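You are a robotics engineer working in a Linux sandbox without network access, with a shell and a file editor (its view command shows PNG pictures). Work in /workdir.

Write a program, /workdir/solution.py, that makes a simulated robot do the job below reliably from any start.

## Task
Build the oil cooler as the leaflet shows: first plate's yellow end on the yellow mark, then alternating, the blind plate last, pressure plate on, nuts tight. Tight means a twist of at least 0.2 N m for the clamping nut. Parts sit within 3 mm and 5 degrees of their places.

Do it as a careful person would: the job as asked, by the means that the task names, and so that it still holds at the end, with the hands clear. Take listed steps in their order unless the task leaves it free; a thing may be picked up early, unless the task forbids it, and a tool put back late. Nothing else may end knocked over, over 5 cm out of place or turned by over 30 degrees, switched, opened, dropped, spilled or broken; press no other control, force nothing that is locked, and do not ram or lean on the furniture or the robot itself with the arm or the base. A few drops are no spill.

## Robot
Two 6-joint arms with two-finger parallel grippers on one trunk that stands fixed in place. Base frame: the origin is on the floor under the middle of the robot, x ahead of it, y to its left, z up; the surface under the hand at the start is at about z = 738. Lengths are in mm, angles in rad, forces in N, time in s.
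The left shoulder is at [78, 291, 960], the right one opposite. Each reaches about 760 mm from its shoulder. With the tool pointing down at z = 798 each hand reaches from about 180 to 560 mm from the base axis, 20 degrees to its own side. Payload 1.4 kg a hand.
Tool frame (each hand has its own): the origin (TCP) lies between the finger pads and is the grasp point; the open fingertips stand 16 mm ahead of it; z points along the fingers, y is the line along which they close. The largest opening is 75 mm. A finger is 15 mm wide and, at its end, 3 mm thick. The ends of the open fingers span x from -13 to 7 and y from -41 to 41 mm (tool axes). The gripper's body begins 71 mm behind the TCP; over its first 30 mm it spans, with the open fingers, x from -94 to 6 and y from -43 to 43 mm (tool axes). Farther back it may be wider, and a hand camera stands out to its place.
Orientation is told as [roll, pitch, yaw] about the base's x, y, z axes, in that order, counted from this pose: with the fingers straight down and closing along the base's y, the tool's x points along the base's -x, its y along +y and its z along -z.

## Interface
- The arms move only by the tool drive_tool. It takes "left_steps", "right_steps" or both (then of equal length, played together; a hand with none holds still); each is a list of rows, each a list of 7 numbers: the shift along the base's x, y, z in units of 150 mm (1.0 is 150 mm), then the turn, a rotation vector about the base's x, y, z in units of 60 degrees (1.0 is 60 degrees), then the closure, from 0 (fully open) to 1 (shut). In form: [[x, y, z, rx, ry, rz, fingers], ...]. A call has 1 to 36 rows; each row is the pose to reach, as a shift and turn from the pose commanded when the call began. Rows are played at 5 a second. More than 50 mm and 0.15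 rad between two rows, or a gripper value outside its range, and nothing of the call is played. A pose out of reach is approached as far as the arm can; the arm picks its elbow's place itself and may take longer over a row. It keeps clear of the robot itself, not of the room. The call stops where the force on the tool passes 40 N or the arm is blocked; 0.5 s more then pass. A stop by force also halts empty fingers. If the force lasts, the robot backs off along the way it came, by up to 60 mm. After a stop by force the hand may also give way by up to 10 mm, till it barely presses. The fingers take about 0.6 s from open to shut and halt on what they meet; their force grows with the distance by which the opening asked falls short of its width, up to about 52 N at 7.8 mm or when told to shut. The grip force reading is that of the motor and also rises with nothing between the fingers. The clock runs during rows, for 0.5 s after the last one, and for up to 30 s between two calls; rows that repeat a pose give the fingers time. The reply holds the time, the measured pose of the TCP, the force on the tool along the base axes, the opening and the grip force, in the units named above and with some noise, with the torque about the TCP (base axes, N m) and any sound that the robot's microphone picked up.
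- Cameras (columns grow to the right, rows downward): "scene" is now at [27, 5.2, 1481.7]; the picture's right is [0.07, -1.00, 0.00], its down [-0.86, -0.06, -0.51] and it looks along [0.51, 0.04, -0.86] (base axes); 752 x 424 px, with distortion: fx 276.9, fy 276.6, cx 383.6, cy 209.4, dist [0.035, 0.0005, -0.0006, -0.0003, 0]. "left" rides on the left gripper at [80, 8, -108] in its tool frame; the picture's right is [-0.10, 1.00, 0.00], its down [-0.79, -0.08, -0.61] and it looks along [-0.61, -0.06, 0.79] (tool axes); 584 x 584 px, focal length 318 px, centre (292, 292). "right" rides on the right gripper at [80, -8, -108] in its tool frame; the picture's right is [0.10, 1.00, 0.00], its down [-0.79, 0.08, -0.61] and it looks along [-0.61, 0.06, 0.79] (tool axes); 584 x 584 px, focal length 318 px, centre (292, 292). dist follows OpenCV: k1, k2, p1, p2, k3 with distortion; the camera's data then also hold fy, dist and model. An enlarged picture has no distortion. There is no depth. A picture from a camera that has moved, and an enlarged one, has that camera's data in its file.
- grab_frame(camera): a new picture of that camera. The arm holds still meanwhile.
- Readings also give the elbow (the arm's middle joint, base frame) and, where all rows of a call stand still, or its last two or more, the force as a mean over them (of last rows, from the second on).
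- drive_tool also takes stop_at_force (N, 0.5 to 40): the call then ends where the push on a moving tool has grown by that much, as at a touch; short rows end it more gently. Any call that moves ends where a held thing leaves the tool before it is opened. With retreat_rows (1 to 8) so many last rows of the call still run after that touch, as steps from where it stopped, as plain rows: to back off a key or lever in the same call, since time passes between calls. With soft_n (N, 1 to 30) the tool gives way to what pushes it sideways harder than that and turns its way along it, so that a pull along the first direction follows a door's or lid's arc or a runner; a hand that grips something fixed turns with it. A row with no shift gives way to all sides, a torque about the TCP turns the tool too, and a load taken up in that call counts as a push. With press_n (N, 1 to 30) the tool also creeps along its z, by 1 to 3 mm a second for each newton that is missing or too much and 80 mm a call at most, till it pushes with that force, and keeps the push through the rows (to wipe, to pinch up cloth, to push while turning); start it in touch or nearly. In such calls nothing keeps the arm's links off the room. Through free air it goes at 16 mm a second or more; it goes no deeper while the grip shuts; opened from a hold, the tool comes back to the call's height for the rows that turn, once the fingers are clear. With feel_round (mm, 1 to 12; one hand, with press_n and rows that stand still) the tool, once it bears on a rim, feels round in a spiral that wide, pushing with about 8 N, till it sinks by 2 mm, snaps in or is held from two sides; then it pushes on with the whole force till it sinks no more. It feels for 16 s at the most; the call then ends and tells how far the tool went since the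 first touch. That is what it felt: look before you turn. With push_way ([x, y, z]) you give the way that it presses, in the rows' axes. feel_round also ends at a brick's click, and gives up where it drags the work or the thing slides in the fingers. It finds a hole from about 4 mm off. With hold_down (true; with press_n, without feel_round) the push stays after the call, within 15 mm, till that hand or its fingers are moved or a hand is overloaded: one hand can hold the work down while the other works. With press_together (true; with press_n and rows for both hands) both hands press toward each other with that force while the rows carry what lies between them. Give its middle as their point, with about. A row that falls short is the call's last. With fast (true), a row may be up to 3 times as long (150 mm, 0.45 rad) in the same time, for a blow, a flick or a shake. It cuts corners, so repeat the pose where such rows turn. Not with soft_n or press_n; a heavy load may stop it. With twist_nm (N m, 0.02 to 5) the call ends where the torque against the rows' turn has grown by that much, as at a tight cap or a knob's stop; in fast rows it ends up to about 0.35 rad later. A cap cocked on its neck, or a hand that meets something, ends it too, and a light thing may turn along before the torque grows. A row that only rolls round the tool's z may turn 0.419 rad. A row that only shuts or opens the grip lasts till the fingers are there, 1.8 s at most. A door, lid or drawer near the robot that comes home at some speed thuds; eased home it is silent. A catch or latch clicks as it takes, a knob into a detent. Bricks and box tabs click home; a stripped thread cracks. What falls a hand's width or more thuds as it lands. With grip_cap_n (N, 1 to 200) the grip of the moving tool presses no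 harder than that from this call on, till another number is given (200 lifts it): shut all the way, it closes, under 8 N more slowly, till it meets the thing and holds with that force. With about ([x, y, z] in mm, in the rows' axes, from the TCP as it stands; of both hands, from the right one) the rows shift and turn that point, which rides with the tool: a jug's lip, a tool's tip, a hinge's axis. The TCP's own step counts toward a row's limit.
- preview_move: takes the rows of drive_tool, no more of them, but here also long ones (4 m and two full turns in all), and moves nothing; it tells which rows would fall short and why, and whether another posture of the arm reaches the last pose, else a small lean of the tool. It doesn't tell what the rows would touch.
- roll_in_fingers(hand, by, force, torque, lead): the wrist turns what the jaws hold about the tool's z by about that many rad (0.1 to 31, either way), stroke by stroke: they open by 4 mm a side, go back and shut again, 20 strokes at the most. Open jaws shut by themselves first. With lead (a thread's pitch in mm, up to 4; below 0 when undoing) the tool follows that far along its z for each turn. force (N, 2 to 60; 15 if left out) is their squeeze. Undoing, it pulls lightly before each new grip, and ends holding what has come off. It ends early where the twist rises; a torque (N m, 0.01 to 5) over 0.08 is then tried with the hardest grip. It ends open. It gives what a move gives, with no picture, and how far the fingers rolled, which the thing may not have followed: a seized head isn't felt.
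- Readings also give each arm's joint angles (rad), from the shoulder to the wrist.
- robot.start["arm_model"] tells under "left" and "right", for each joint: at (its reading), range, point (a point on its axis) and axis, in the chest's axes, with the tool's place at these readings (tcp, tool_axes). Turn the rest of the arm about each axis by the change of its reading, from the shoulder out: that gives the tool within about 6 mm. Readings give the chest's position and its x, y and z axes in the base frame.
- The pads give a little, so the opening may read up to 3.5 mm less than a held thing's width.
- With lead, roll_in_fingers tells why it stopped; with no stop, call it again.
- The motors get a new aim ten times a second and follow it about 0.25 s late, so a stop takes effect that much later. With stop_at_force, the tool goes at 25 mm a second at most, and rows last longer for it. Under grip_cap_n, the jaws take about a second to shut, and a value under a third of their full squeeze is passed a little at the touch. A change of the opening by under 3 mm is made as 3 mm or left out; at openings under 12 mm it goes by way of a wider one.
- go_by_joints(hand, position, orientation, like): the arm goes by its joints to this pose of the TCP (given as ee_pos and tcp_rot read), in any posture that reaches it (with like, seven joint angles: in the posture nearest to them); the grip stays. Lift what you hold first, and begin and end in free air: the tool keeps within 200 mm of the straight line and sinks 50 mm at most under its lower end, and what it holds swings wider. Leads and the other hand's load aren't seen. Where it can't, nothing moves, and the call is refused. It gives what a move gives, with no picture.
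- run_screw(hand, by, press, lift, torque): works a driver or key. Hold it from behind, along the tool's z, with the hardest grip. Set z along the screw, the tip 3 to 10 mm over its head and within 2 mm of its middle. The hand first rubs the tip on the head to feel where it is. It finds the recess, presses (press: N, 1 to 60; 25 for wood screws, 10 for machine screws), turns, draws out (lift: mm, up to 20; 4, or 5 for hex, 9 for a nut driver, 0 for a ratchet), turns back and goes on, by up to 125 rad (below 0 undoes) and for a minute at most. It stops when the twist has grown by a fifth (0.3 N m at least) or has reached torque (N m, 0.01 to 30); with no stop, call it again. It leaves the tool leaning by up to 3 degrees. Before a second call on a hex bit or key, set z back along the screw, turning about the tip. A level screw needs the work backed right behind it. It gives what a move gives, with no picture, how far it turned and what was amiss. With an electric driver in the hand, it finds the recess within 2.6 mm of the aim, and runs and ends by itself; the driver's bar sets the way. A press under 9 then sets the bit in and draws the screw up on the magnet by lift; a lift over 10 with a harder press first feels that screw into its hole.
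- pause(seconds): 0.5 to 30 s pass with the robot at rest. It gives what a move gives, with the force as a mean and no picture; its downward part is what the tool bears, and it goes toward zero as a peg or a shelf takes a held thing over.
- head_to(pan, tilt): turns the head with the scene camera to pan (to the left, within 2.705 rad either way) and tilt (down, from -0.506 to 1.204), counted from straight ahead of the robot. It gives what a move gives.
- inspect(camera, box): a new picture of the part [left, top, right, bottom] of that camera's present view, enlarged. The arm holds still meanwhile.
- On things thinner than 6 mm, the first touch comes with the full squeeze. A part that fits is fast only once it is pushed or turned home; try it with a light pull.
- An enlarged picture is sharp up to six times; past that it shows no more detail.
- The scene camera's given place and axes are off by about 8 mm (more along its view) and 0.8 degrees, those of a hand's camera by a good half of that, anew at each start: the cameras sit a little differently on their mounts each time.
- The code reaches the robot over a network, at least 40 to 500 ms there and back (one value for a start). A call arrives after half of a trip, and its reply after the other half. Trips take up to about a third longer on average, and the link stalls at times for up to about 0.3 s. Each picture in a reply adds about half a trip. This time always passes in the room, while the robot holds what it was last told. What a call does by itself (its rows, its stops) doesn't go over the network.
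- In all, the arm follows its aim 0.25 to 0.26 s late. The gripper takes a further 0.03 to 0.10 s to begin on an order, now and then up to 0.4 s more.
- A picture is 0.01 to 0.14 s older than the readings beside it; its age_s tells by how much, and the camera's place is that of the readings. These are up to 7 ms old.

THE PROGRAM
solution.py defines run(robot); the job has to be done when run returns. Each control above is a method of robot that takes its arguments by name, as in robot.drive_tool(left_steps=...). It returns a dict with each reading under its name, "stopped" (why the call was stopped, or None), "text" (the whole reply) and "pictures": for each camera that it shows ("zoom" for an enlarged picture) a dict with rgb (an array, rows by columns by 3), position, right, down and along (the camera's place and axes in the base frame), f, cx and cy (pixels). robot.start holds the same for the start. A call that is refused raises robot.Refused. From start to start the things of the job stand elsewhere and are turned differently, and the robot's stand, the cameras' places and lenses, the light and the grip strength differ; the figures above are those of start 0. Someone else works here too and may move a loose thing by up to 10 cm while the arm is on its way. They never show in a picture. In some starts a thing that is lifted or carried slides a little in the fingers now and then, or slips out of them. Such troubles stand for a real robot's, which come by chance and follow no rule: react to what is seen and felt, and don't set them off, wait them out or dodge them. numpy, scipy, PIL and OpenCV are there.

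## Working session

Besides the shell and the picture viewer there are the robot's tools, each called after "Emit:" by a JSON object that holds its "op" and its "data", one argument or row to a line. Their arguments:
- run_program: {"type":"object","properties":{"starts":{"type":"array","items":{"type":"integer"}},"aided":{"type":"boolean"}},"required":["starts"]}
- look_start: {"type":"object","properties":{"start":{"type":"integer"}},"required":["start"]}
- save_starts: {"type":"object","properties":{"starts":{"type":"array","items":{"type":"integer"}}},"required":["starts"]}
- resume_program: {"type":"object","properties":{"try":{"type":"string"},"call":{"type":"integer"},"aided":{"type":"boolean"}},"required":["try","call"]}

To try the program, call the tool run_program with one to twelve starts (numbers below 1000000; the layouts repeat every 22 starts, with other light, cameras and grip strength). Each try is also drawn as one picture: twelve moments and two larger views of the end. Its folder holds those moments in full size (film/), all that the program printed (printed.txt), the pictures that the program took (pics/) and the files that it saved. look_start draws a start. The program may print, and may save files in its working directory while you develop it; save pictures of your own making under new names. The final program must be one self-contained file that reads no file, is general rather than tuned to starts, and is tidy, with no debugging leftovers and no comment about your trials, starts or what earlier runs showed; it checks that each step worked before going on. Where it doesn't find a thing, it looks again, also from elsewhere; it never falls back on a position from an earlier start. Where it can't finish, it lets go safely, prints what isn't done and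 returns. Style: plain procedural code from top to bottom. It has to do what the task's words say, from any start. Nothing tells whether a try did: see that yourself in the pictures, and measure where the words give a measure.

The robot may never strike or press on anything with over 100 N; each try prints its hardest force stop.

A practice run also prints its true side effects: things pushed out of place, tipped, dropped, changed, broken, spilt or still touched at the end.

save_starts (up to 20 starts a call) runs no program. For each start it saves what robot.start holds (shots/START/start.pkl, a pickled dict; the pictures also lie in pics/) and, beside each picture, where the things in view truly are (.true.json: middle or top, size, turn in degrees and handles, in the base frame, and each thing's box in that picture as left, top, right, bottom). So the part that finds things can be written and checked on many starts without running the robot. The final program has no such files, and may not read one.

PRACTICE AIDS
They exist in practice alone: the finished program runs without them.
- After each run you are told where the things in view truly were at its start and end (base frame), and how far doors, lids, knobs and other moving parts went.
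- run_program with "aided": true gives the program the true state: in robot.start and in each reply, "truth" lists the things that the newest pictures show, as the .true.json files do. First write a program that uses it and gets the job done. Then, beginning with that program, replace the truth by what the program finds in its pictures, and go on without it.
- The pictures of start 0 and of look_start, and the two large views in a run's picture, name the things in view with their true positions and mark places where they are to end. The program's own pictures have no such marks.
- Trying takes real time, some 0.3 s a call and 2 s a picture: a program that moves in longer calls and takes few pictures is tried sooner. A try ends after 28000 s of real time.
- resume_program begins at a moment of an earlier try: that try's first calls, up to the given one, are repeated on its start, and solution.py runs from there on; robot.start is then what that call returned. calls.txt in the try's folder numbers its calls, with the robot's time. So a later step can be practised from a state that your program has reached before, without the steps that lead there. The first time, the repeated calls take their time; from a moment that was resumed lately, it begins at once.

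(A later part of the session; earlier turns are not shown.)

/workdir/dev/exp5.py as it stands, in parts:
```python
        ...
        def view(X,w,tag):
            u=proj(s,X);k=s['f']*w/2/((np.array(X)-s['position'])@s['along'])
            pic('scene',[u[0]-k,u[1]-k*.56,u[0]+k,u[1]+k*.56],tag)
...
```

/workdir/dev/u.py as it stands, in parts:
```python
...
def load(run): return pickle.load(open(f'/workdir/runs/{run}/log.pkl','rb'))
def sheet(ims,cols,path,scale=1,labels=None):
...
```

View /workdir/dev/a.png

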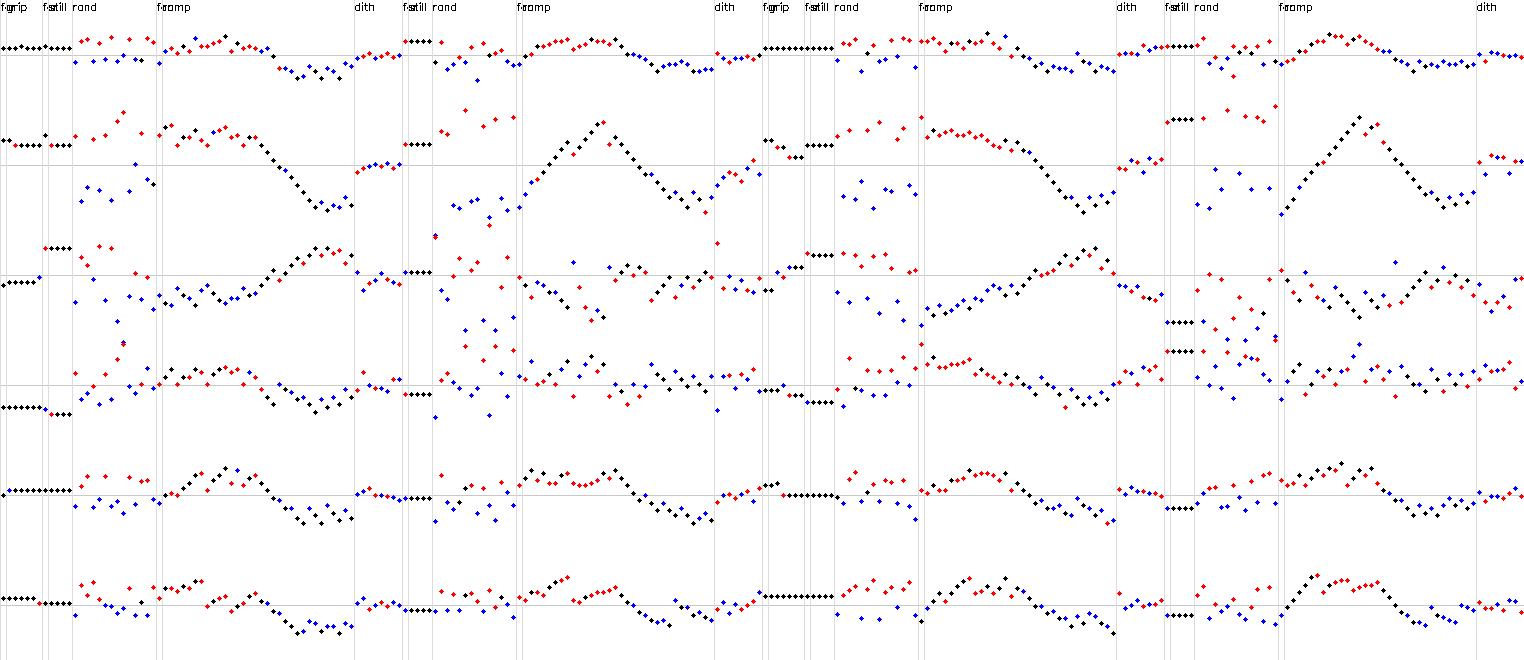

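```bash
mkdir -p /workdir/src; cd /workdir/src; cat > a_geometry.py <<'E'
"""Builds the plate oil cooler: eight channel plates, the blind plate, the pressure plate and four nuts.

Lengths are in mm and poses are 4 x 4 matrices. A part's frame lies in the middle of its top face, with x toward its
yellow end and z up. The arms are first calibrated against the cooler's base; after that every part is found with the
head camera, measured again with the hand camera, and checked once it has been put in place.
"""
import itertools

import cv2
import numpy as np
from numpy.linalg import inv, norm
from scipy.optimize import least_squares
from scipy.spatial.transform import Rotation

SIDE = {"left": 1.0, "right": -1.0}
DOWN = np.diag([-1.0, 1.0, -1.0])
DEG = np.pi / 180
TIP = 12.3                  # fingertips ahead of the TCP
BASE_HEIGHT = 52.0          # top of the cooler's base over the table
PLATE_ON_RAILS = 16.0       # top of a plate's sheet over the table
PLATE_STEP = 4.0
COVER_THICKNESS = 8.0
NUT_HEIGHT = 16.0
PIN_HEIGHT = 64.0
STUD_HEIGHT = 57.2
PINS = [(89.0, 0.0), (-89.0, 0.0)]
STUDS = [(52.0, 37.0), (-52.0, -37.0), (-52.0, 37.0), (52.0, -37.0)]

world = {}                  # the robot, the base's pose, the head camera's correction, the parts seen last
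arms = {}                   # for each hand: its readings, its commanded pose and its calibration


# ---------------------------------------------------------------- geometry

def rot(vector):
    return cv2.Rodrigues(np.array(vector, float))[0]


def rotvec(R):
    return Rotation.from_matrix(R).as_rotvec()


def rx(angle):
    return rot([angle, 0, 0])


def ry(angle):
    return rot([0, angle, 0])


def rz(angle):
    return rot([0, 0, angle])


def pose(place=(0, 0, 0), R=np.eye(3)):
    T = np.eye(4)
    T[:3, :3], T[:3, 3] = R, place
    return T


def raised(T, height):
    return pose([0, 0, height]) @ T


def heading(T):
    return np.arctan2(T[1, 0], T[0, 0])


def levelled(T):
    return pose(T[:3, 3], rz(heading(T)))


def apply(T, points):
    return np.asarray(points, float) @ T[:3, :3].T + T[:3, 3]


def nudge(T, change):
    return T @ pose(change[:3], rot(change[3:]))


def gap(A, B):
    """The shift and turn that lead from A to B, in A's axes."""
    D = inv(A) @ B
    return np.r_[D[:3, 3], rotvec(D[:3, :3])]


def unit(vectors):
    return vectors / (norm(vectors, axis=-1, keepdims=True) + 1e-12)


def forward(hand, q):
    """The tool's pose for six joint angles."""
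    s, forearm = SIDE[hand], 1.811 - q[1] - q[2]
    pitch = ry(q[1] + q[2] + q[3] - np.pi)
    R = pitch @ rx(s * (q[4] - np.pi / 2)) @ rz(s * q[5]) @ DOWN
    wrist = [20 + 264 * np.sin(q[1]) + 252.2 * np.cos(forearm), 0, 264 * np.cos(q[1]) + 252.2 * np.sin(forearm)]
    return pose([60, 300 * s, 960], rz(-s * q[0])) @ pose(wrist - 74 * pitch[:, 2] + R @ [44, 0, 166.3], R)


def inverse(hand, T):
    """The joint angles for a pose of the tool, and how many mm the arm could stretch further."""
    s, R = SIDE[hand], T[:3, :3]
    wrist = T[:3, 3] - R @ [44, 0, 166.3] - [60, 300 * s, 960]
    azimuth = np.arctan2(wrist[1], wrist[0])
    M = rz(-azimuth) @ R @ DOWN
    pitch, lean, roll = np.arctan2(M[0, 2], M[2, 2]), -np.arcsin(M[1, 2]), np.arctan2(M[1, 0], M[1, 1])
    out, up = np.hypot(wrist[0], wrist[1]) - 20 + 74 * np.sin(pitch), wrist[2] + 74 * np.cos(pitch)
    span = np.hypot(out, up)
    bend = np.arccos(np.clip((span ** 2 - 264 ** 2 - 252.2 ** 2) / (2 * 264 * 252.2), -1, 1))
    rise = np.arctan2(up, out) + np.arctan2(252.2 * np.sin(bend), 264 + 252.2 * np.cos(bend))
    shoulder, elbow = np.pi / 2 - rise, 1.811 - np.pi / 2 + bend
    q = [-s * azimuth, shoulder, elbow, pitch + np.pi - shoulder - elbow, np.pi / 2 + s * lean, s * roll]
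    return np.array(q), 516.2 - span


def spare_reach(hand, T):
    """How far a pose lies within the arm's stretch and the wrist's limits; below zero it is out of reach."""
    q, stretch = inverse(hand, T)
    q = q - arms[hand]["offsets"]
    return min(stretch - 4, 200 * (1.5 - abs(q[3])), 200 * (2.02 - abs(q[5])))

E
cat > b_vision.py <<'E'

# ---------------------------------------------------------------- edge models of the parts

BLUE, YELLOW, LINE, DARK, ANY = range(5)    # what lies on the inner side of an edge


def stroke(points, kind, z=0.0, wall=0, step=4.0):
    """Samples along a polyline with its inside on the left: place, direction, kind, whether a wall drops from it."""
    points = np.array([list(p) + [z] * (3 - len(p)) for p in points], float)
    rows = []
    for a, b in zip(points[:-1], points[1:]):
        n = max(1, int(norm(b - a) / step))
        rows += [[*(a + (b - a) * (i + 0.5) / n), *unit(b - a), kind, wall] for i in range(n)]
    return np.array(rows)


def circle(x, y, z, radius, kind, n=12, way=1, wall=0):
    angles = np.arange(n) * 2 * np.pi / n
    return np.array([[x + radius * c, y + radius * s, z, -s * way, c * way, 0, kind, wall]
                     for c, s in zip(np.cos(angles), np.sin(angles))])


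def shape(edges, posts=(), block=None):
    """A model: edge samples, upright cylinders (x, y, radius, from, to) and the corner of a block that hides them."""
    return dict(edges=np.vstack(edges), posts=posts, block=block)


def base_shape(stack=0.0):
    edges = [stroke([(84, 50), (-105, 50), (-110, 45), (-110, -45), (-105, -50), (84, -50)], BLUE, wall=1, step=5),
             stroke([(84, -50), (84, 50)], BLUE),
             stroke([(84, -50), (110, -50), (110, 50), (84, 50)], YELLOW, wall=1)]
    edges += [circle(x, y, 0, 7.2, BLUE, 10, -1) for x in (67, -67) for y in (14.5, -14.5)]
    edges += [circle(x, y, PIN_HEIGHT, 1.5, ANY, 6) for x, y in PINS]
    edges += [circle(x, y, STUD_HEIGHT, 2.15, ANY, 6) for x, y in STUDS]
    posts = [(x, y, 4.4, 20, 50) for x, y in PINS] + [(x, y, 4.0, 25, 50) for x, y in STUDS]
    return shape(edges, posts, (96, 30, stack) if stack else None)


def plate_shape():
    gasket = [(0, -26), (53.3, -26), (53.3, -8), (60.3, -1), (79.5, 6), (79.5, 20), (74, 26), (0, 26)]
    end = [(78, -29), (91, -29), (95, -25), (95, -5.4), (83.6, -5.4), (83.6, 5.4), (95, 5.4), (95, 25), (91, 29),
           (78, 29)]
    return shape([stroke(gasket, LINE, 0.8), stroke([(-x, y) for x, y in gasket], LINE, 0.8),
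                  circle(67, -14.5, 0.8, 9.7, LINE, 16), circle(-67, -14.5, 0.8, 9.7, LINE, 16),
                  stroke([(56, 24), (56, -3)], YELLOW), stroke([(56, -29)] + end + [(56, 29)], YELLOW, wall=1),
                  stroke([(-x, -y) for x, y in end], ANY, wall=1)])


def cover_shape():
    rim = [(-103, -48), (103, -48), (107, -44), (107, 44), (103, 48)]
    edges = [stroke([(s * x, s * y) for x, y in rim], BLUE, wall=1, step=5) for s in (1, -1)]
    edges += [circle(x, y, 0, 4.85, BLUE, way=-1) for x, y in PINS]
    edges += [circle(x, y, 0, 4.4, BLUE, way=-1) for x, y in STUDS]
    return shape(edges)


def finger_shape(opening):
    """The outline of both fingers as their own camera sees it, in the tool's frame."""
    rim = [(-32, 0, -24), (-26, 0, -14), (-19, 0, -4), (-11, 0, 6), (-4, 0, TIP), (6, 0, TIP), (6, 1.7, TIP),
           (6, 6, -14), (6, 17.5, -44)]
    return shape([stroke([(x, s * (opening / 2 + y), z) for x, y, z in rim][::-s], DARK, step=1.5) for s in (1, -1)])


SHAPES = {"plate": plate_shape(), "cover": cover_shape(),
          "nut": shape([circle(0, 0, 0, 4.3, DARK, 24), circle(0, 0, 0, 12.7, YELLOW, 36, wall=1)])}


# ---------------------------------------------------------------- fitting models to pictures

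def pixels(pic, points):
    """Where points, given in the camera's frame, lie in the picture."""
    return points[..., :2] / np.maximum(points[..., 2:], 1.0) * pic["f"] + [pic["cx"] - 0.5, pic["cy"] - 0.5]


def project(pic, T, points):
    return pixels(pic, apply(inv(pic["pose"]) @ T, points))


def sample(image, at):
    at = at.astype(np.float32)
    return cv2.remap(image, at[..., 0], at[..., 1], cv2.INTER_LINEAR, borderMode=cv2.BORDER_REPLICATE)


def camera_pose(picture):
    axes = np.stack([picture["right"], picture["down"], picture["along"]], 1)
    return pose(picture["position"], Rotation.from_matrix(axes).as_matrix())


def prepare(picture, T):
    """A picture taken from the pose T, with a mask of the pixels that can be used."""
    free = np.zeros(picture["rgb"].shape[:2], np.uint8)
    free[2:-2, 2:-2] = 1
    return dict(picture, pose=T, free=free, image=cv2.GaussianBlur(picture["rgb"].astype(np.float32), (0, 0), 0.6))


def mask_out(pic, T, corners):
    """The picture without what a convex body at T hides."""
    hull = cv2.convexHull(np.clip(project(pic, T, corners), -5000, 5000).round().astype(np.int32))
    free = cv2.fillConvexPoly(pic["free"].copy(), hull, 0)
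    return dict(pic, free=cv2.polylines(free, [hull], True, 0, 6))


def mask_gripper(pic, tool, opening):
    for s in (1, -1):
        for part in ([(6, 0, TIP), (6, 2, TIP), (-5, 0, TIP), (-12, 0, 6), (6, 6, -14), (-27, 0, -14)],
                     [(6, 6, -14), (6, 0, -14), (-27, 0, -14), (6, 27, -56), (6, 0, -56), (-60, 0, -50)]):
            pic = mask_out(pic, tool, [(x, s * (opening / 2 + y), z) for x, y, z in part])
    return mask_out(pic, tool, list(itertools.product((10, -94), (-68, 68), (-54, -110))))


def visible_edges(model, eye):
    rows = [model["edges"]]
    for x, y, radius, low, high in model["posts"]:
        side = unit(np.array([y - eye[1], eye[0] - x])) * radius
        rows += [stroke([(*c, low), (*c, high)], ANY, step=5) for c in ((x, y) + side, (x, y) - side)]
    edges = np.vstack(rows)
    if model["block"] is None:
        return edges
    ray = unit(eye - edges[:, :3]) + 1e-9
    near, far = np.sort([(s * np.array(model["block"]) - edges[:, :3]) / ray for s in (1, -1)], axis=0)
    return edges[far.min(1) < np.maximum(near.max(1), 0)]


def match(pic, model, T, reach):
    """For the samples of a model at T (camera frame): place, normal, nearest fitting edge pixel and its weight."""
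    eye = inv(T)[:3, 3]
    edges = visible_edges(model, eye)
    at = pixels(pic, apply(T, edges[:, :3]))
    seen = sample(pic["free"], at[None])[0] > 0
    if seen.sum() < 0.2 * len(model["edges"]):
        return None
    edges, at = edges[seen], at[seen]
    points, way, kind = edges[:, :3], edges[:, 3:6], edges[:, 6]
    outward = np.cross(way, [0, 0, 1.0])
    along = pixels(pic, apply(T, points + way)) - at
    normal = unit(along)[:, ::-1] * [-1, 1]
    width = np.abs(np.sum((pixels(pic, apply(T, points + outward)) - at) * normal, 1))
    across = np.where(kind == LINE, np.maximum(1.7 * width + 0.3, 1.3), 1.0)[:, None, None] * normal[:, None]
    steps = np.arange(-reach - 0.5, reach + 0.6, 0.5)
    line = at[:, None] + steps[:, None] * normal[:, None]
    inner, middle, outer = [sum(sample(pic["image"], line + k * across + j * along[:, None]) for j in (-0.7, 0, 0.7)) / 3
                            for k in (-1, 0, 1)]
    change = inner - outer
    bluer = change[..., 2] - change[..., 0]
    walled = ((edges[:, 7] > 0) & (np.sum(outward * unit(eye - points), 1) > 0.08))[:, None]
    contrast = np.choose(kind.astype(int)[:, None], [
        np.where(walled, change[..., 2], bluer), np.where(walled, change[..., 0], -bluer),
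        np.minimum(inner.max(2), outer.max(2)) - middle.max(2), -change.mean(2), norm(change, axis=2) / 1.7])
    contrast = contrast / (middle.mean((1, 2))[:, None] + 15)
    a, b, c = contrast[:, :-2], contrast[:, 1:-1], contrast[:, 2:]
    merit = np.where((b >= a) & (b > c) & (b > 0.04), b / (np.abs(b) + 0.3), 0) * np.exp(-(steps[1:-1] / reach) ** 2)
    best = np.arange(len(edges)), merit.argmax(1)
    a, b, c, found = a[best], b[best], c[best], merit[best] > 0
    offset = steps[1:-1][best[1]] + np.where(found, 0.25 * (c - a) / np.maximum(2 * b - a - c, 1e-6), 0)
    return points, normal, at + normal * offset[:, None], found * np.clip(b / 0.15, 0, 1)


def fit(pic, model, guess, slack, reaches=(12, 8, 5, 3, 2, 2)):
    """Pulls a model from its guessed pose onto the picture's edges; gives its pose and the share of edges found."""
    first = T = inv(pic["pose"]) @ guess
    prior = np.diag(1 / np.square(slack))
    for reach in reaches:
        matched = match(pic, model, T, reach)
        if matched is None:
            return guess, 0.0
        points, normal, found, weight = matched
        for _ in range(4):
            P = apply(T, points)
            miss = np.sum((found - pixels(pic, P)) * normal, 1)
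            slope = np.c_[normal, -np.sum(normal * P[:, :2], 1) / P[:, 2]] * pic["f"] / P[:, 2:] @ T[:3, :3]
            J = np.c_[slope, np.cross(points, slope)]
            w = weight / (1 + (miss / (0.35 * reach)) ** 2) ** 2 / (0.5 * reach) ** 2
            T = nudge(T, np.linalg.solve(J.T @ (J * w[:, None]) + prior, J.T @ (w * miss) + prior @ gap(T, first)))
    return pic["pose"] @ T, float(np.mean(weight * (np.abs(miss) < 0.5 * reaches[-1])))


def best_fit(pic, model, guesses, slack, reaches=(12, 8, 5, 3, 2, 2)):
    """The best of the fits from several guesses; it stops at the first one that is beyond doubt."""
    best = None, -1.0
    for guess in guesses:
        best = max(best, fit(pic, model, guess, slack, reaches), key=lambda result: result[1])
        if best[1] > 0.85:
            break
    return best


def along_sight(pic, T, height):
    """T moved along the line of sight until it lies that much higher."""
    sight = pic["pose"][:3, 3] - T[:3, 3]
    return pose(sight * height / sight[2]) @ T


def from_above(pic, T, half, scale):
    """The picture laid onto the plane z = 0 of T, rows along y and columns along x, and which of it is in view."""
    x, y = np.meshgrid(*[np.arange(-int(h / scale), int(h / scale) + 1) * scale for h in half])
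    at = project(pic, T, np.dstack([x, y, 0 * x]))
    blur = 0.4 * scale * pic["f"] / norm(T[:3, 3] - pic["pose"][:3, 3])
    return sample(cv2.GaussianBlur(pic["image"], (0, 0), blur), at), sample(pic["free"], at)


def peaks(score, scale, count, apart):
    """The highest separate cells of a map from above, and their shifts from its middle."""
    score, found = score.astype(np.float32), []
    while len(found) < count and score.max() > 0:
        row, col = np.unravel_index(score.argmax(), score.shape)
        found.append(((row, col), [(col - score.shape[1] // 2) * scale, (row - score.shape[0] // 2) * scale, 0]))
        cv2.circle(score, (int(col), int(row)), int(apart / scale), 0, -1)
    return found


def search(pic, model, T, radius, turns, count=1, scale=1.5):
    """The likeliest poses of a flat part in the plane of T, within radius (x, y) of it and at the given turns."""
    size = int(125 / scale)
    top, free = from_above(pic, T, np.add(radius, 125), scale)
    level = cv2.GaussianBlur(top.mean(2), (0, 0), 5) + 15
    gy, gx = np.gradient(cv2.GaussianBlur(top[..., 2] - top[..., 0], (0, 0), 0.7)) / level
    strength = np.hypot(gx, gy) + 0.1
    line = cv2.morphologyEx(top.max(2), cv2.MORPH_BLACKHAT, np.ones((5, 5))) / level
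    line = line / (line + 0.3)
    maps = [cv2.GaussianBlur((m * free).astype(np.float32), (0, 0), 1.3)
            for m in (gx / strength, gy / strength, 2 * (line - cv2.GaussianBlur(line, (0, 0), 4)))]
    edges = model["edges"][model["edges"][:, 6] != ANY]
    sign = (edges[:, 6] == BLUE) * 1.0 - (edges[:, 6] == YELLOW)
    scores = []
    for turn in turns:
        points, way = edges[:, :3] @ rz(turn).T, edges[:, 3:6] @ rz(turn).T
        cells = tuple(np.round(points[:, 1::-1] / scale).astype(int).T + size)
        total = 0
        for image, weight in zip(maps, (-way[:, 1] * sign, way[:, 0] * sign, edges[:, 6] == LINE)):
            if weight.any():
                stamp = np.zeros((2 * size + 1, 2 * size + 1), np.float32)
                np.add.at(stamp, cells, weight)
                total = total + cv2.matchTemplate(image, stamp, cv2.TM_CCORR)
        scores.append(total)
    which = np.argmax(scores, 0)
    return [T @ pose(shift, rz(turns[which[cell]])) for cell, shift in peaks(np.max(scores, 0), scale, count, 30)]

E
cd /workdir/dev; cat > w.py <<'E'
# loads the solution's modules into one namespace for offline tests
import glob,pickle,time,sys
for f in sorted(glob.glob('/workdir/src/[a-y]_*.py')): exec(compile(open(f).read(),f,'exec'))
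from u import load,sheet
np.set_printoptions(suppress=True,linewidth=200,precision=2)
def note(*a,**k): pass
def draw(pic,model,T,im=None,k=1):
    im=cv2.resize(pic['rgb'],None,fx=k,fy=k,interpolation=cv2.INTER_CUBIC) if im is None else im
    C=inv(pic['pose'])@T
    m=match(pic,model,C,2)
    if m:
      for u,f,w in zip(pixels(pic,apply(C,m[0])),m[2],m[3]):
        cv2.circle(im,tuple(int(x) for x in np.round(((u+.5)*k-.5)*4)),4,(0,255,0) if w>.5 and norm(u-f)<1 else (255,0,0),-1,cv2.LINE_AA,2)
    return im
E
cat > t9.py <<'E'
from w import *
ims=[];lab=[];out={}
for s in (0,1,2,4,5,7,11,13,14,15,16,19):
    L=load('008_start%d'%s);t0=time.time()
    P=[prepare(e['p'],camera_pose(e['p'])) for e in L]
    turns=np.r_[-15:16:3,165:196:3]*DEG
    g=search(P[1],base_shape(),pose([500,0,790],rz(np.pi/2)),(300,120),turns,3,2.5)
    r=[fit(P[1],base_shape(),x,(20,20,20,.02,.02,.1)) for x in g]
    G=max(r,key=lambda a:a[1])[0]
    res=[fit(P[2],base_shape(),along_sight(P[2],levelled(G),h),(20,20,20,.03,.03,.1)) for h in (0,-15,15)]
    W,q=max(res,key=lambda a:a[1])
    bl=[t for t in L[0]['truth'] if t['name']=='blind plate'][0]
    print(s,[round(a[1],2) for a in r],[round(a[1],2) for a in res],W[:3,3],bl['centre'][2]+37,gap(levelled(W),W)[3:]/DEG,round(time.time()-t0,1))
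    out[s]=W
    fix=levelled(W)@inv(W)
    for t in L[0]['truth']:
        if t['name']=='clamping nut':
            c=np.array(t['centre']);p=P[3] if c[1]>W[1,3] else P[5]
            top,_=from_above(p,pose(c+[0,0,8]),(40,40),.5);ims.append(top.astype(np.uint8));lab.append(s)
    for hand,i in (('left',6),('right',9)):
        e=L[i];tool=pose(e['r'][hand+'_ee_pos'],Rotation.from_euler('xyz',e['r'][hand+'_tcp_rot']).as_matrix()@DOWN)
        o=[]
        for j in (0,1,2):
            e=L[i+j];tool=pose(e['r'][hand+'_ee_pos'],Rotation.from_euler('xyz',e['r'][hand+'_tcp_rot']).as_matrix()@DOWN)
            T,q=fit(P[i+j],finger_shape(e['r'][hand+'_gripper_width']),tool,(6,6,6,.008,.008,.008),(40,30,20,12,8,5,3,3) if j<2 else (20,12,8,5,3,2,2))
            o+=[*gap(tool,T)[:3],q]
        print('    ',hand,np.array(o))
pickle.dump(out,open('t9.pkl','wb'))
sheet(ims,8,'a.png',1,lab)
E
python t9.py
```

```text
0 [0.92, 0.47, 0.4] [0.96, 0.96, 0.96] [488.15  64.55 792.23] 790.0 [ 0.71  0.26 -0.  ] 0.3
     left [ 3.31 -1.78  0.88  0.79  4.23 -1.95  0.3   0.69  4.59 -1.88 -1.33  0.86]
     right [ 0.18 -2.93  5.65  0.87  2.05 -3.03  5.02  0.75  2.19 -3.02  3.84  0.94]
1 [0.94, 0.49, 0.34] [0.88, 0.88, 0.88] [532.09  21.12 795.61] 797.0 [ 0.07 -0.84  0.  ] 0.3
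     left [-1.44 -0.35  4.4   0.79 -0.06 -0.28  2.82  0.77  0.2  -0.21  1.45  0.89]
     right [3.42 2.67 4.33 0.72 4.09 2.16 3.96 0.67 4.5  2.07 2.78 0.89]
2 [0.91, 0.39, 0.42] [0.94, 0.94, 0.94] [522.02  99.26 809.83] 797.0 [-0.12 -0.24 -0.  ] 0.3
     left [ 3.82 -0.41  7.77  0.82  5.38 -0.19  5.38  0.75  5.7  -0.1   3.76  0.86]
     right [ 6.44 -3.13  5.92  0.67  7.28 -3.27  4.36  0.71  7.48 -3.22  2.81  0.83]
4 [0.89, 0.36, 0.45] [0.91, 0.91, 0.91] [519.04  19.04 790.74] 789.0 [-0.17  0.32  0.  ] 0.2
     left [ 0.83 -1.05 -1.    0.48 -2.79 -4.45  6.83  0.71 -3.15 -4.57  7.42  0.84]
     right [ 3.62 -2.64  5.27  0.83  5.33 -3.06  3.48  0.74  4.76 -3.36  1.76  0.9 ]
5 [0.9, 0.33, 0.37] [0.9, 0.9, 0.9] [534.97  23.99 814.99] 799.0 [-0.66 -0.75 -0.  ] 0.3
     left [-4.28 -5.45  9.83  0.81 -1.69 -4.99  5.93  0.71 -2.27 -5.2   6.8   0.89]
     right [  3.81   1.12 -13.81   0.79   4.6    1.08 -12.97   0.63   4.77   1.03 -13.94   0.75]
7 [0.93, 0.18, 0.3] [0.92, 0.92, 0.92] [554.12   1.28 783.55] 784.0 [-0.11  0.46  0.  ] 0.3
     left [-1.35  3.66  5.23  0.87  0.76  3.7   3.47  0.74  0.84  3.7   2.71  0.91]
     right [-5.33  1.2   4.5   0.88 -4.34  0.95  4.68  0.67 -3.98  0.86  3.01  0.86]
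11 [0.93, 0.47, 0.33] [0.92, 0.92, 0.93] [498.43 -13.12 790.03] 799.0 [ 0.25  0.07 -0.  ] 0.2
     left [-3.68  3.79 10.12  0.83 -2.51  4.19  8.81  0.78 -2.38  4.17  7.79  0.91]
     right [0.53 1.94 1.41 0.84 1.17 1.9  1.49 0.69 1.72 1.76 0.   0.9 ]
13 [0.93, 0.44, 0.41] [0.93, 0.93, 0.93] [488.37  74.02 798.21] 789.0 [ 0.34 -0.03  0.  ] 0.2
     left [-2.13 -3.32  5.75  0.42  4.6  -5.74 -6.34  0.7   4.93 -5.59 -7.07  0.88]
     right [-3.2   4.71 13.    0.89 -0.69  4.23  9.73  0.64 -0.85  4.36  9.69  0.9 ]
14 [0.9, 0.47, 0.3] [0.9, 0.9, 0.9] [514.49  92.74 827.32] 799.0 [-0.55 -0.53 -0.  ] 0.2
     left [ 1.35  2.55 -0.92  0.84  2.76  2.94 -1.01  0.68  3.1   2.98 -2.66  0.83]
     right [-8.63 -0.02 12.2   0.51 -9.67 -0.35  7.83  0.71 -9.38 -0.37  6.58  0.92]
15 [0.95, 0.45, 0.32] [0.92, 0.92, 0.92] [496.75  59.6  774.96] 783.0 [-0.22 -0.23 -0.  ] 0.2
     left [-1.6  -2.07  6.04  0.79 -0.75 -2.02  4.43  0.76 -0.6  -1.91  3.83  0.84]
     right [ 5.64 -0.67  5.97  0.82  6.06 -0.75  5.24  0.67  6.38 -0.87  4.08  0.93]
16 [0.93, 0.43, 0.4] [0.89, 0.9, 0.9] [ 498.79 -177.95  800.37] 797.0 [-0.26  0.04  0.  ] 0.3
     left [ 1.34  4.42 -2.52  0.77  2.81  5.   -4.02  0.69  2.21  4.91 -2.99  0.85]
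     right [ 5.52 -3.95 -0.96  0.86  6.68 -4.1  -2.38  0.72  6.79 -4.13 -3.59  0.89]
19 [0.88, 0.47, 0.29] [0.91, 0.91, 0.91] [535.71 112.28 794.97] 798.0 [-0.48 -0.04 -0.  ] 0.2
     left [ 1.84 -1.6   5.73  0.81  2.15 -1.91  5.68  0.7   2.44 -1.84  4.72  0.89]
     right [ 5.4   0.36  3.85  0.83  5.55 -0.01  4.15  0.68  5.95 -0.12  2.65  0.89]
```

View /workdir/dev/a.png

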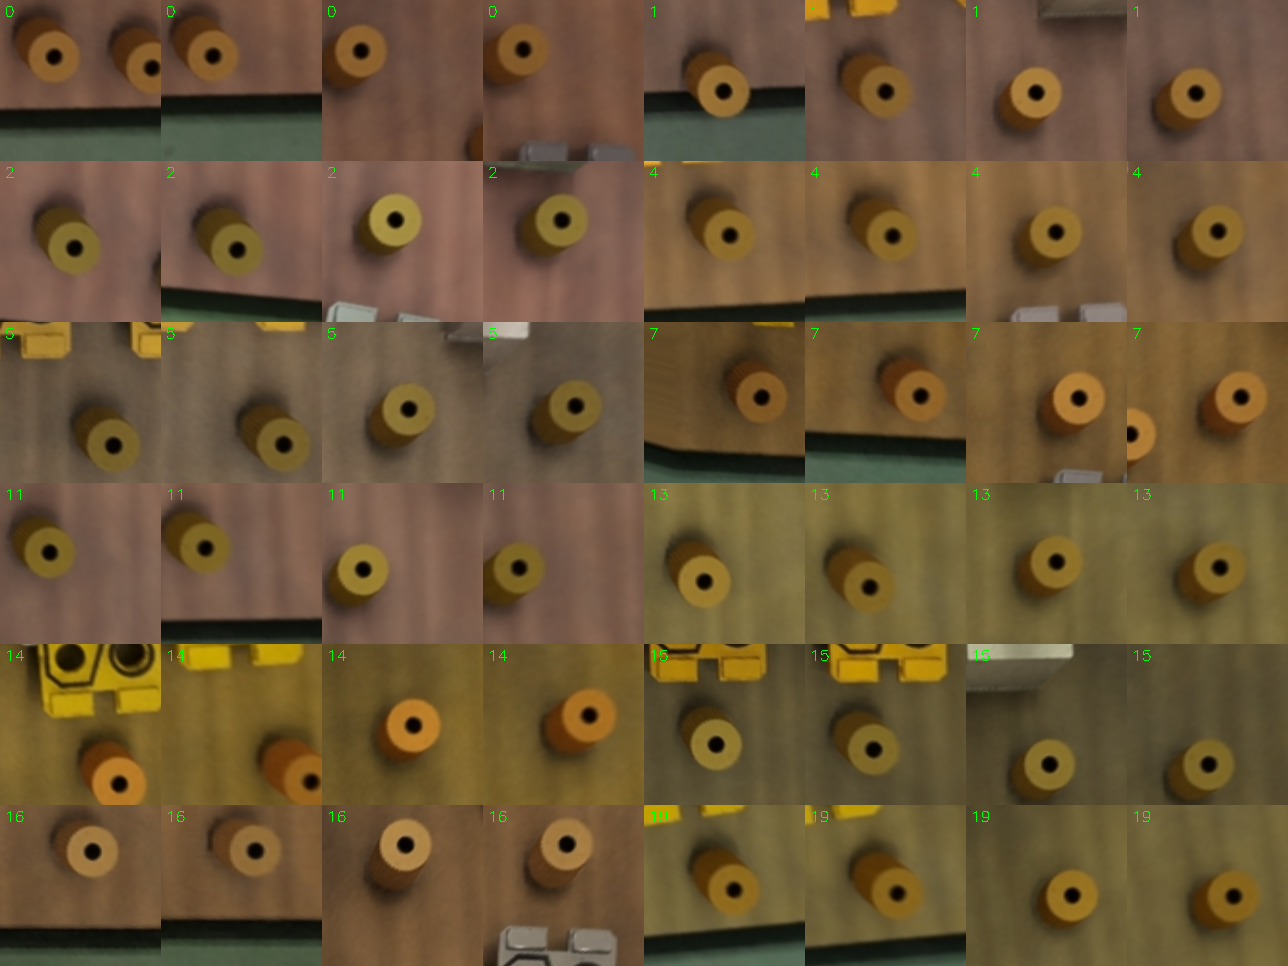

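```bash
cd /workdir/dev; cat > t10.py <<'E'
from w import *
def rp(r,h): return pose(r[h+'_ee_pos'],Rotation.from_euler('xyz',r[h+'_tcp_rot']).as_matrix()@DOWN)
Ms=pickle.load(open('t7.pkl','rb'))
G=[]
for run in ['008_start%d'%s for s in (0,1,2,5,7,11,15,16,19)]+['007_start1','007_start9']+list(Ms):
    L=load(run)
    for hand in SIDE:
        E=[e for e in L if e['cam']==hand and e['tag'] in('tips','hand')]
        if run in Ms: E=E[:2]
        if not E: continue
        P=[(prepare(e['p'],Ms[run] if run in Ms else inv(rp(e['r'],hand))@camera_pose(e['p'])),e['r'][hand+'_gripper_width']) for e in E]
        for p,w in P: p['rgb']=None
        G.append([run,P,None])
zb=[-30,-22,-14,-6,0,6,10];zf=[10,4,-6,-12,-18,-30,-42]
def fs(w,x):
    t=x[14]
    rim=[(a,0,z) for a,z in zip(x[:7],zb)]+[(x[15],0,t),(6,0,t),(6,x[16],t)]+[(6,a,z) for a,z in zip(x[7:14],zf)]
    if w<20: rim=rim[8:]
    out=[]
    for s in (1,-1):
        pts=np.array([(a,s*(w/2+b),z) for a,b,z in rim][::-s])
        for a,b in zip(pts[:-1],pts[1:]): out+=[[*(a+(b-a)*(i+.5)/3),*unit(b-a),DARK,0] for i in range(3)]
    return shape([out])
x=np.array([-36,-31,-26,-20.5,-16,-11,-6.5,2.1,3.1,4.7,5.7,7.5,12,16.7,12.3,-4,1.7])
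for g in G:
    p,w=g[1][min(2,len(g[1])-1)] if g[0] not in Ms else g[1][1]
    g[2]=pose() if g[0] in Ms else fit(p,fs(w,x),pose(),(6,6,6,.008,.008,.008),(40,30,20,12,8,5,3,3)[2*(p['f']<500):])[0]
for it,reach in enumerate((8,5,4,3,3,3)):
    n=17+6*len(G);H=np.zeros((n,n));b=np.zeros(n);rs=[]
    for k,g in enumerate(G):
        sl=np.r_[np.arange(17),17+6*k+np.arange(6)]
        for p,w in g[1]:
            C=inv(p['pose']);m=fs(w,x);seen=sample(p['free'],pixels(p,apply(C@g[2],m['edges'][:,:3]))[None])[0]>0
            X,N,U,W=match(p,m,C@g[2],reach)
            f=lambda d:np.sum((U-pixels(p,apply(C@nudge(g[2],d[17:]),fs(w,x+d[:17])['edges'][seen,:3] if d[:17].any() else X)))*N,1)
            r=f(np.zeros(23));J=np.array([(f(d*1e-4)-r)/1e-4 for d in np.eye(23)]).T
            ww=W/(1+(r/(.35*reach))**2)**2;rs+=list(np.abs(r))
            H[np.ix_(sl,sl)]+=J.T@(J*ww[:,None]);b[sl]-=J.T@(ww*r)
        pr=1/np.square((.3,.3,.3,.002,.002,.002) if g[0] in Ms else (4,4,6,.008,.008,.008))
        H[sl[17:],sl[17:]]+=pr;b[sl[17:]]+=pr*gap(g[2],pose())
    H[range(17),range(17)]+=.2
    d=np.linalg.solve(H,b);x+=d[:17]
    for k,g in enumerate(G): g[2]=nudge(g[2],d[17+6*k:23+6*k])
    print(np.median(rs),x)
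for g in G:
    o=[]
    for p,w in g[1][:3]:
        T,q=fit(p,fs(w,x),g[2],(6,6,6,.008,.008,.008),(5,3,3,2));o+=[*gap(g[2],T)[:3],q]
    print(g[0],gap(pose(),g[2])*[1,1,1,57,57,57],np.array(o))
E
python t10.py
```

```text
1.4783862344908405 [-34.91 -30.12 -25.23 -20.67 -16.41 -11.04  -7.51   2.05   3.25   4.92   5.98   7.46  12.37  17.33  11.93  -3.34   1.76]
0.8840064629909392 [-34.56 -29.8  -25.   -20.47 -16.24 -10.7   -7.35   2.05   3.32   5.01   6.09   7.44  12.47  17.46  11.71  -2.95   1.69]
0.737866207956834 [-34.29 -29.57 -24.86 -20.29 -16.01 -10.42  -7.11   2.06   3.39   5.09   6.17   7.47  12.51  17.51  11.55  -2.49   1.63]
0.6642773821946634 [-34.11 -29.4  -24.75 -20.15 -15.83 -10.21  -6.91   2.12   3.47   5.17   6.23   7.51  12.54  17.53  11.43  -2.13   1.6 ]
0.6099607422945796 [-33.92 -29.25 -24.63 -20.01 -15.64 -10.02  -6.7    2.21   3.55   5.24   6.29   7.56  12.58  17.55  11.31  -1.86   1.55]
0.5770619213578568 [-33.69 -29.06 -24.48 -19.88 -15.46  -9.85  -6.53   2.33   3.62   5.33   6.36   7.63  12.67  17.63  11.22  -1.71   1.46]
008_start0 [ 3.23 -2.01  0.23 -0.08 -0.19 -0.02] [-0.62  0.16  0.6   0.8   0.04 -0.02  0.    0.76  0.34  0.07 -1.15  0.83]
008_start0 [ 0.68 -2.96  6.15 -0.13 -0.2  -0.14] [-1.19 -0.04 -0.25  0.79  0.07 -0.03 -0.23  0.7   0.38 -0.02 -1.6   0.94]
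008_start1 [-1.6  -0.34  3.95  0.13 -0.12  0.33] [-0.58  0.07  0.4   0.82  0.31  0.02 -0.52  0.77  0.42  0.06 -1.56  0.85]
008_start1 [ 3.5   2.14  3.46 -0.06 -0.41 -0.23] [-0.8   0.52  1.14  0.67 -0.35  0.01  0.92  0.78 -0.19 -0.02 -0.05  0.89]
008_start2 [ 4.29 -0.13  6.23  0.4  -0.05  0.63] [-1.19 -0.01  1.7   0.81  0.06 -0.01 -0.1   0.72  0.43  0.08 -1.64  0.86]
008_start2 [ 6.05 -3.19  5.07  0.65  0.25 -0.04] [-0.23  0.26  0.86  0.67  0.04 -0.03 -0.02  0.78  0.28  0.   -1.25  0.91]
008_start5 [-4.2  -5.46  9.45  0.03 -0.3   0.49] [-0.9   0.09  0.58  0.79  0.17  0.04 -0.26  0.78  0.42  0.13 -1.57  0.88]
008_start5 [  3.64   1.13 -13.41  -0.51  -0.48   0.17] [-0.53  0.02 -0.45  0.78  0.04  0.02 -0.06  0.76  0.17  0.   -0.7   0.85]
008_start7 [-0.84  3.72  4.93 -0.18  0.07  0.89] [-1.21  0.23  0.54  0.76  0.28 -0.   -0.53  0.7   0.39  0.01 -1.36  0.89]
008_start7 [-5.73  1.01  5.41 -0.6  -0.12 -0.34] [-0.4   0.17 -0.66  0.84  0.09 -0.02 -0.16  0.74  0.13 -0.07 -0.76  0.84]
008_start11 [-3.63  4.15  9.12 -0.43 -0.09  0.13] [-0.76 -0.38  1.13  0.83 -0.2   0.03  0.58  0.75  0.06  0.05 -0.55  0.92]
008_start11 [ 0.18  1.89  1.71 -0.02 -0.31  0.  ] [-0.35 -0.04 -0.3   0.76 -0.06 -0.01  0.28  0.8   0.28 -0.05 -0.97  0.88]
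008_start15 [-2.19 -2.09  5.79 -0.22 -0.35  0.13] [-0.15  0.    0.17  0.81  0.38  0.08 -0.83  0.79  0.64  0.16 -1.86  0.87]
008_start15 [ 4.98 -0.79  6.05 -0.04  0.27 -0.3 ] [ 0.   -0.06 -0.08  0.77  0.05 -0.01  0.13  0.76  0.19 -0.05 -0.87  0.9 ]
008_start16 [ 0.64  4.92 -1.21  0.03  0.2   0.67] [ 0.03 -0.31 -1.29  0.74  0.44  0.07 -0.84  0.72  0.41  0.02 -1.12  0.84]
008_start16 [ 4.97 -4.03 -0.83  0.12 -0.46 -0.08] [-0.17  0.01  0.02  0.79  0.48 -0.06 -0.99  0.75  0.72 -0.05 -2.27  0.91]
008_start19 [ 1.31 -1.96  5.53 -0.63 -0.49 -0.58] [-0.1   0.08  0.15  0.8  -0.16 -0.04  0.34  0.8   0.05  0.02 -0.6   0.9 ]
008_start19 [ 4.53 -0.05  4.71 -0.03 -0.15 -0.74] [ 0.14  0.25 -0.76  0.8   0.06 -0.03 -0.08  0.78  0.18 -0.06 -1.21  0.91]
007_start1 [-2.16 -0.3   4.74  0.16 -0.18  0.02] [-0.05 -0.04 -0.22  0.83  0.1  -0.15 -0.4   0.78  0.46  0.15 -0.99  0.8 ]
007_start1 [ 3.11  2.57  5.29 -0.14  0.46  0.18] [-0.23 -0.07 -0.7   0.74  0.06 -0.15 -0.8   0.74  0.1  -0.05 -0.44  0.67]
007_start9 [ 2.78 -2.92  6.44 -0.2   0.43  0.25] [-0.05 -0.13 -0.19  0.71 -0.02  0.01 -0.14  0.54  0.16  0.1  -0.57  0.76]
007_start9 [ 0.56 -0.88  0.11 -0.14 -0.31 -0.52] [ 0.   -0.05 -0.2   0.8   0.05  0.09 -0.55  0.89  0.36 -0.06 -0.69  0.7 ]
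006_start3 [ 0.04 -0.35  0.    0.09  0.11  0.04] [-0.04  0.18  1.38  0.3  -2.37 -0.22  3.22  0.56]
006_start25 [ 0.04 -0.16  0.29  0.15  0.04  0.06] [-0.02 -0.02 -0.18  0.37 -1.03 -0.33  2.55  0.57]
006_start47 [ 0.18 -0.14 -0.02 -0.01  0.19  0.02] [ 0.05 -0.19  0.49  0.35 -2.09 -0.23  2.44  0.42]
```

```bash
cd /workdir/src; cat >> b_vision.py <<'E'

def search_nuts(pic, T, radius, count):
    """Places in the plane of T where an even, brass-coloured ring surrounds a black hole."""
    top, free = from_above(pic, T, np.add(radius, 12), 1.0)
    distance = np.hypot(*np.mgrid[-12:13, -12:13])

    def mean(image, low, high):
        band = ((distance >= low) & (distance <= high)).astype(np.float32)
        return cv2.filter2D(image, -1, band / band.sum())

    ring = mean(top, 6.5, 10.5)
    spread = np.sqrt(np.maximum(mean(top ** 2, 6.5, 10.5) - ring ** 2, 0).sum(2))
    score = 0.7 - (mean(top[..., 0], 0, 2.5) + 1.5 * spread + 3) / (ring[..., 0] + 3)
    score *= (ring[..., 2] < 0.75 * ring[..., 0]) & (mean(free.astype(np.float32), 0, 10.5) > 0.9)
    return [T @ pose(shift) for _, shift in peaks(score, 1.0, count, 20)]


def is_blind(pic, T):
    """Whether the plate at T lacks the ports that a channel plate has inside its gasket."""
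    spreads = []
    for x in (67, -67):
        port, free = from_above(pic, T @ pose([x, 14.5, 0]), (6, 6), 1.0)
        if free.all():
            spreads.append(norm(port.std((0, 1))) / norm(port.mean((0, 1))))
    return bool(spreads) and max(spreads) < 0.1


def find_lying(pic, kind, around, radius, turns=(0.0,), count=1):
    """Parts of one kind that lie flat near the plane of the pose `around`, as (pose, quality), the best first."""
    model, slack = SHAPES[kind], (20, 20, 1.0 if kind == "nut" else 6, 0.008, 0.008, 0.1)
    if kind == "nut":
        found = [fit(pic, model, T, slack, (3, 2, 2)) for T in search_nuts(pic, around, radius, count)]
    else:
        found = [best_fit(pic, model, [along_sight(pic, T, height) for height in (0, 4, -4, -14)], slack,
                          (8, 5, 3, 2, 2)) for T in search(pic, model, around, radius, turns, count)]
    return sorted([part for part in found if part[1] > 0.62], key=lambda part: -part[1])

E
cd ../dev; cat > t11.py <<'E'
from w import *
Ws=pickle.load(open('t9.pkl','rb'))
for s,W in Ws.items():
    L=load('008_start%d'%s);t0=time.time()
    fix=levelled(W)@inv(W);B=levelled(W);table=B[2,3]-52
    P=[prepare(e['p'],fix@camera_pose(e['p'])) for e in L[3:6]]
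    parts=[];bad={k:0 for k in SHAPES};sp=[]
    for p in P:
        c=p['pose'][:3,3]+p['pose'][:3,2]*(table-p['pose'][2,3])/p['pose'][2,2]
        for kind,h,turns,n in (('plate',16,np.arange(0,360,5)*DEG,10),('cover',8,np.arange(0,180,4)*DEG,3),('nut',16,0,8)):
            for T,q in find_lying(p,kind,pose([500,c[1],table+h]),(260,330),turns,n):
                if norm(T[:2,3]-B[:2,3])<60: continue
                if all(norm(T[:3,3]-x[1][:3,3])>15 for x in parts):
                    parts.append((kind+'B'*(kind=='plate' and is_blind(p,T)),T,q))
                    if kind=='plate':
                        sp.append([norm(a.std((0,1)))/norm(a.mean((0,1))) for a in [from_above(p,T@pose([x,14.5,0]),(6,6),1.)[0] for x in(67,-67)]])
    tr=[t for t in L[0]['truth'] if t['name'] in('channel plate','blind plate','pressure plate','clamping nut')]
    X=np.array([x[1][:3,3] for x in parts]);near=[min(tr,key=lambda t:norm(t['centre'][:2]-x[:2])) for x in X]
    Y=np.array([t['centre'] for t in near]);ok=norm((X-Y)[:,:2],axis=1)<40
    z=X[:,0]+1j*X[:,1];y=Y[:,0]+1j*Y[:,1];z-=z[ok].mean();y-=y[ok].mean();r=(y*z.conj())[ok].sum();e=np.abs(z*r/abs(r)-y)
    print(s,round(time.time()-t0,1),{k:sum(x[0]==k for x in parts) for k in('plate','plateB','cover','nut')},'err',e.max().round(1),'z',(X[:,2]-table).round(0),'minq',{k:round(min(x[2] for x in parts if x[0]==k),2) for k in set(x[0] for x in parts)},np.sort(np.ravel(sp))[:4])
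E
python t11.py
```

```text
Traceback (most recent call last):
  File "/workdir/dev/t11.py", line 14, in <module>
    parts.append((kind+'B'*(kind=='plate' and is_blind(p,T)),T,q))
                       ~~~^^~~~~~~~~~~~~~~~~~~~~~~~~~~~~~~~~
TypeError: can't multiply sequence by non-int of type 'numpy.bool'
```

```bash
cd /workdir/dev; sed -i "s/'B'\*(kind=='plate' and is_blind(p,T))/'B'*int(kind=='plate' and is_blind(p,T))/" t11.py; python t11.py
```

```text
0 5.1 {'plate': 11, 'plateB': 0, 'cover': 1, 'nut': 1} err 79.7 z [15. 15. 15. 15. 14.  9. 16. 16. 16. 16.  2. 16. 16.] minq {'nut': 1.0, 'plate': 0.62, 'cover': 1.0} [0.   0.02 0.02 0.03]
1 5.1 {'plate': 8, 'plateB': 1, 'cover': 1, 'nut': 0} err 0.8 z [16. 16. 15. 16. 15.  8. 17. 17. 17. 16.] minq {'plate': 0.91, 'plateB': 0.94, 'cover': 1.0} [0.02 0.05 0.58 0.61]
2 4.9 {'plate': 9, 'plateB': 0, 'cover': 1, 'nut': 2} err 0.9 z [16. 16. 15. 15. 15.  9. 17. 16. 16. 16. 16. 16.] minq {'nut': 1.0, 'plate': 0.9, 'cover': 1.0} [0.01 0.3  0.6  0.6 ]
4 5.0 {'plate': 9, 'plateB': 0, 'cover': 1, 'nut': 0} err 0.9 z [16. 16. 15. 15. 16.  8. 16. 17. 17. 16.] minq {'plate': 0.91, 'cover': 1.0} [0.07 0.29 0.59 0.61]
5 4.9 {'plate': 8, 'plateB': 1, 'cover': 1, 'nut': 0} err 1.0 z [16. 15. 15. 15. 15.  8. 16. 16. 16. 16.] minq {'plate': 0.9, 'plateB': 0.94, 'cover': 1.0} [0.02 0.02 0.58 0.62]
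7 5.0 {'plate': 8, 'plateB': 1, 'cover': 1, 'nut': 0} err 1.2 z [15. 16. 15. 15. 15.  9. 16. 16. 17. 17.] minq {'plate': 0.91, 'plateB': 0.96, 'cover': 1.0} [0.01 0.01 0.01 0.6 ]
11 5.0 {'plate': 9, 'plateB': 1, 'cover': 1, 'nut': 0} err 79.0 z [15. 16. 15. 15. 15.  9. 17. 16. 17. 17. 16.] minq {'plate': 0.65, 'plateB': 0.91, 'cover': 1.0} [0.01 0.03 0.08 0.15]
13 4.9 {'plate': 10, 'plateB': 1, 'cover': 1, 'nut': 2} err 82.5 z [15. 16. 15. 15. 15.  9. 16. 16. 16. 16. 16. 20. 16. 16.] minq {'nut': 1.0, 'plate': 0.64, 'plateB': 0.97, 'cover': 1.0} [0.01 0.02 0.02 0.02]
14 5.0 {'plate': 7, 'plateB': 1, 'cover': 1, 'nut': 2} err 1.0 z [16. 16. 15. 15.  8. 16. 16. 16. 16. 16. 16.] minq {'nut': 1.0, 'plate': 0.92, 'plateB': 0.81, 'cover': 1.0} [0.07 0.12 0.61 0.62]
15 4.9 {'plate': 8, 'plateB': 1, 'cover': 1, 'nut': 0} err 0.8 z [15. 16. 15. 15. 15.  8. 16. 16. 16. 17.] minq {'plate': 0.93, 'plateB': 0.94, 'cover': 1.0} [0.01 0.01 0.63 0.65]
16 5.0 {'plate': 4, 'plateB': 1, 'cover': 1, 'nut': 2} err 1.2 z [15. 14. 14. 14. 15.  8. 16. 16.] minq {'nut': 1.0, 'plate': 0.95, 'plateB': 0.95, 'cover': 1.0} [0.01 0.02 0.75 0.77]
19 4.9 {'plate': 4, 'plateB': 1, 'cover': 1, 'nut': 2} err 0.6 z [15.  8. 16. 16. 15. 15. 16. 16.] minq {'nut': 1.0, 'plate': 0.92, 'plateB': 0.94, 'cover': 1.0} [0.01 0.02 0.66 0.69]
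```

```bash
cd /workdir/dev; cat > t12.py <<'E'
from w import *
Ws=pickle.load(open('t9.pkl','rb'));ims=[]
for s in (14,16,19):
    W=Ws[s];L=load('008_start%d'%s)
    fix=levelled(W)@inv(W);B=levelled(W);table=B[2,3]-52
    for e in (L[3],L[5]):
        p=prepare(e['p'],fix@camera_pose(e['p']));im=p['rgb'].copy()
        c=p['pose'][:3,3]+p['pose'][:3,2]*(table-p['pose'][2,3])/p['pose'][2,2]
        print(c,p['cx'],p['cy'])
        for T,q in find_lying(p,'plate',pose([500,c[1],table+16]),(260,330),np.arange(0,360,5)*DEG,10): draw(p,SHAPES['plate'],T,im)
        for T in search_nuts(p,pose([500,c[1],table+16]),(260,330),8): draw(p,SHAPES['nut'],T,im)
        ims.append(im)
sheet(ims,2,'a.png')
E
python t12.py
```

```text
[482.9   -0.91 775.32] 794.0 209.6
[482.9   -0.91 775.32] 162.4 211.5
[500.55   0.56 748.37] 529.2 194.4
[500.55   0.56 748.37] -101.2 194.3
[504.29   0.03 742.97] 837.3 224.1
[504.29   0.03 742.97] 204.6 224.0
```

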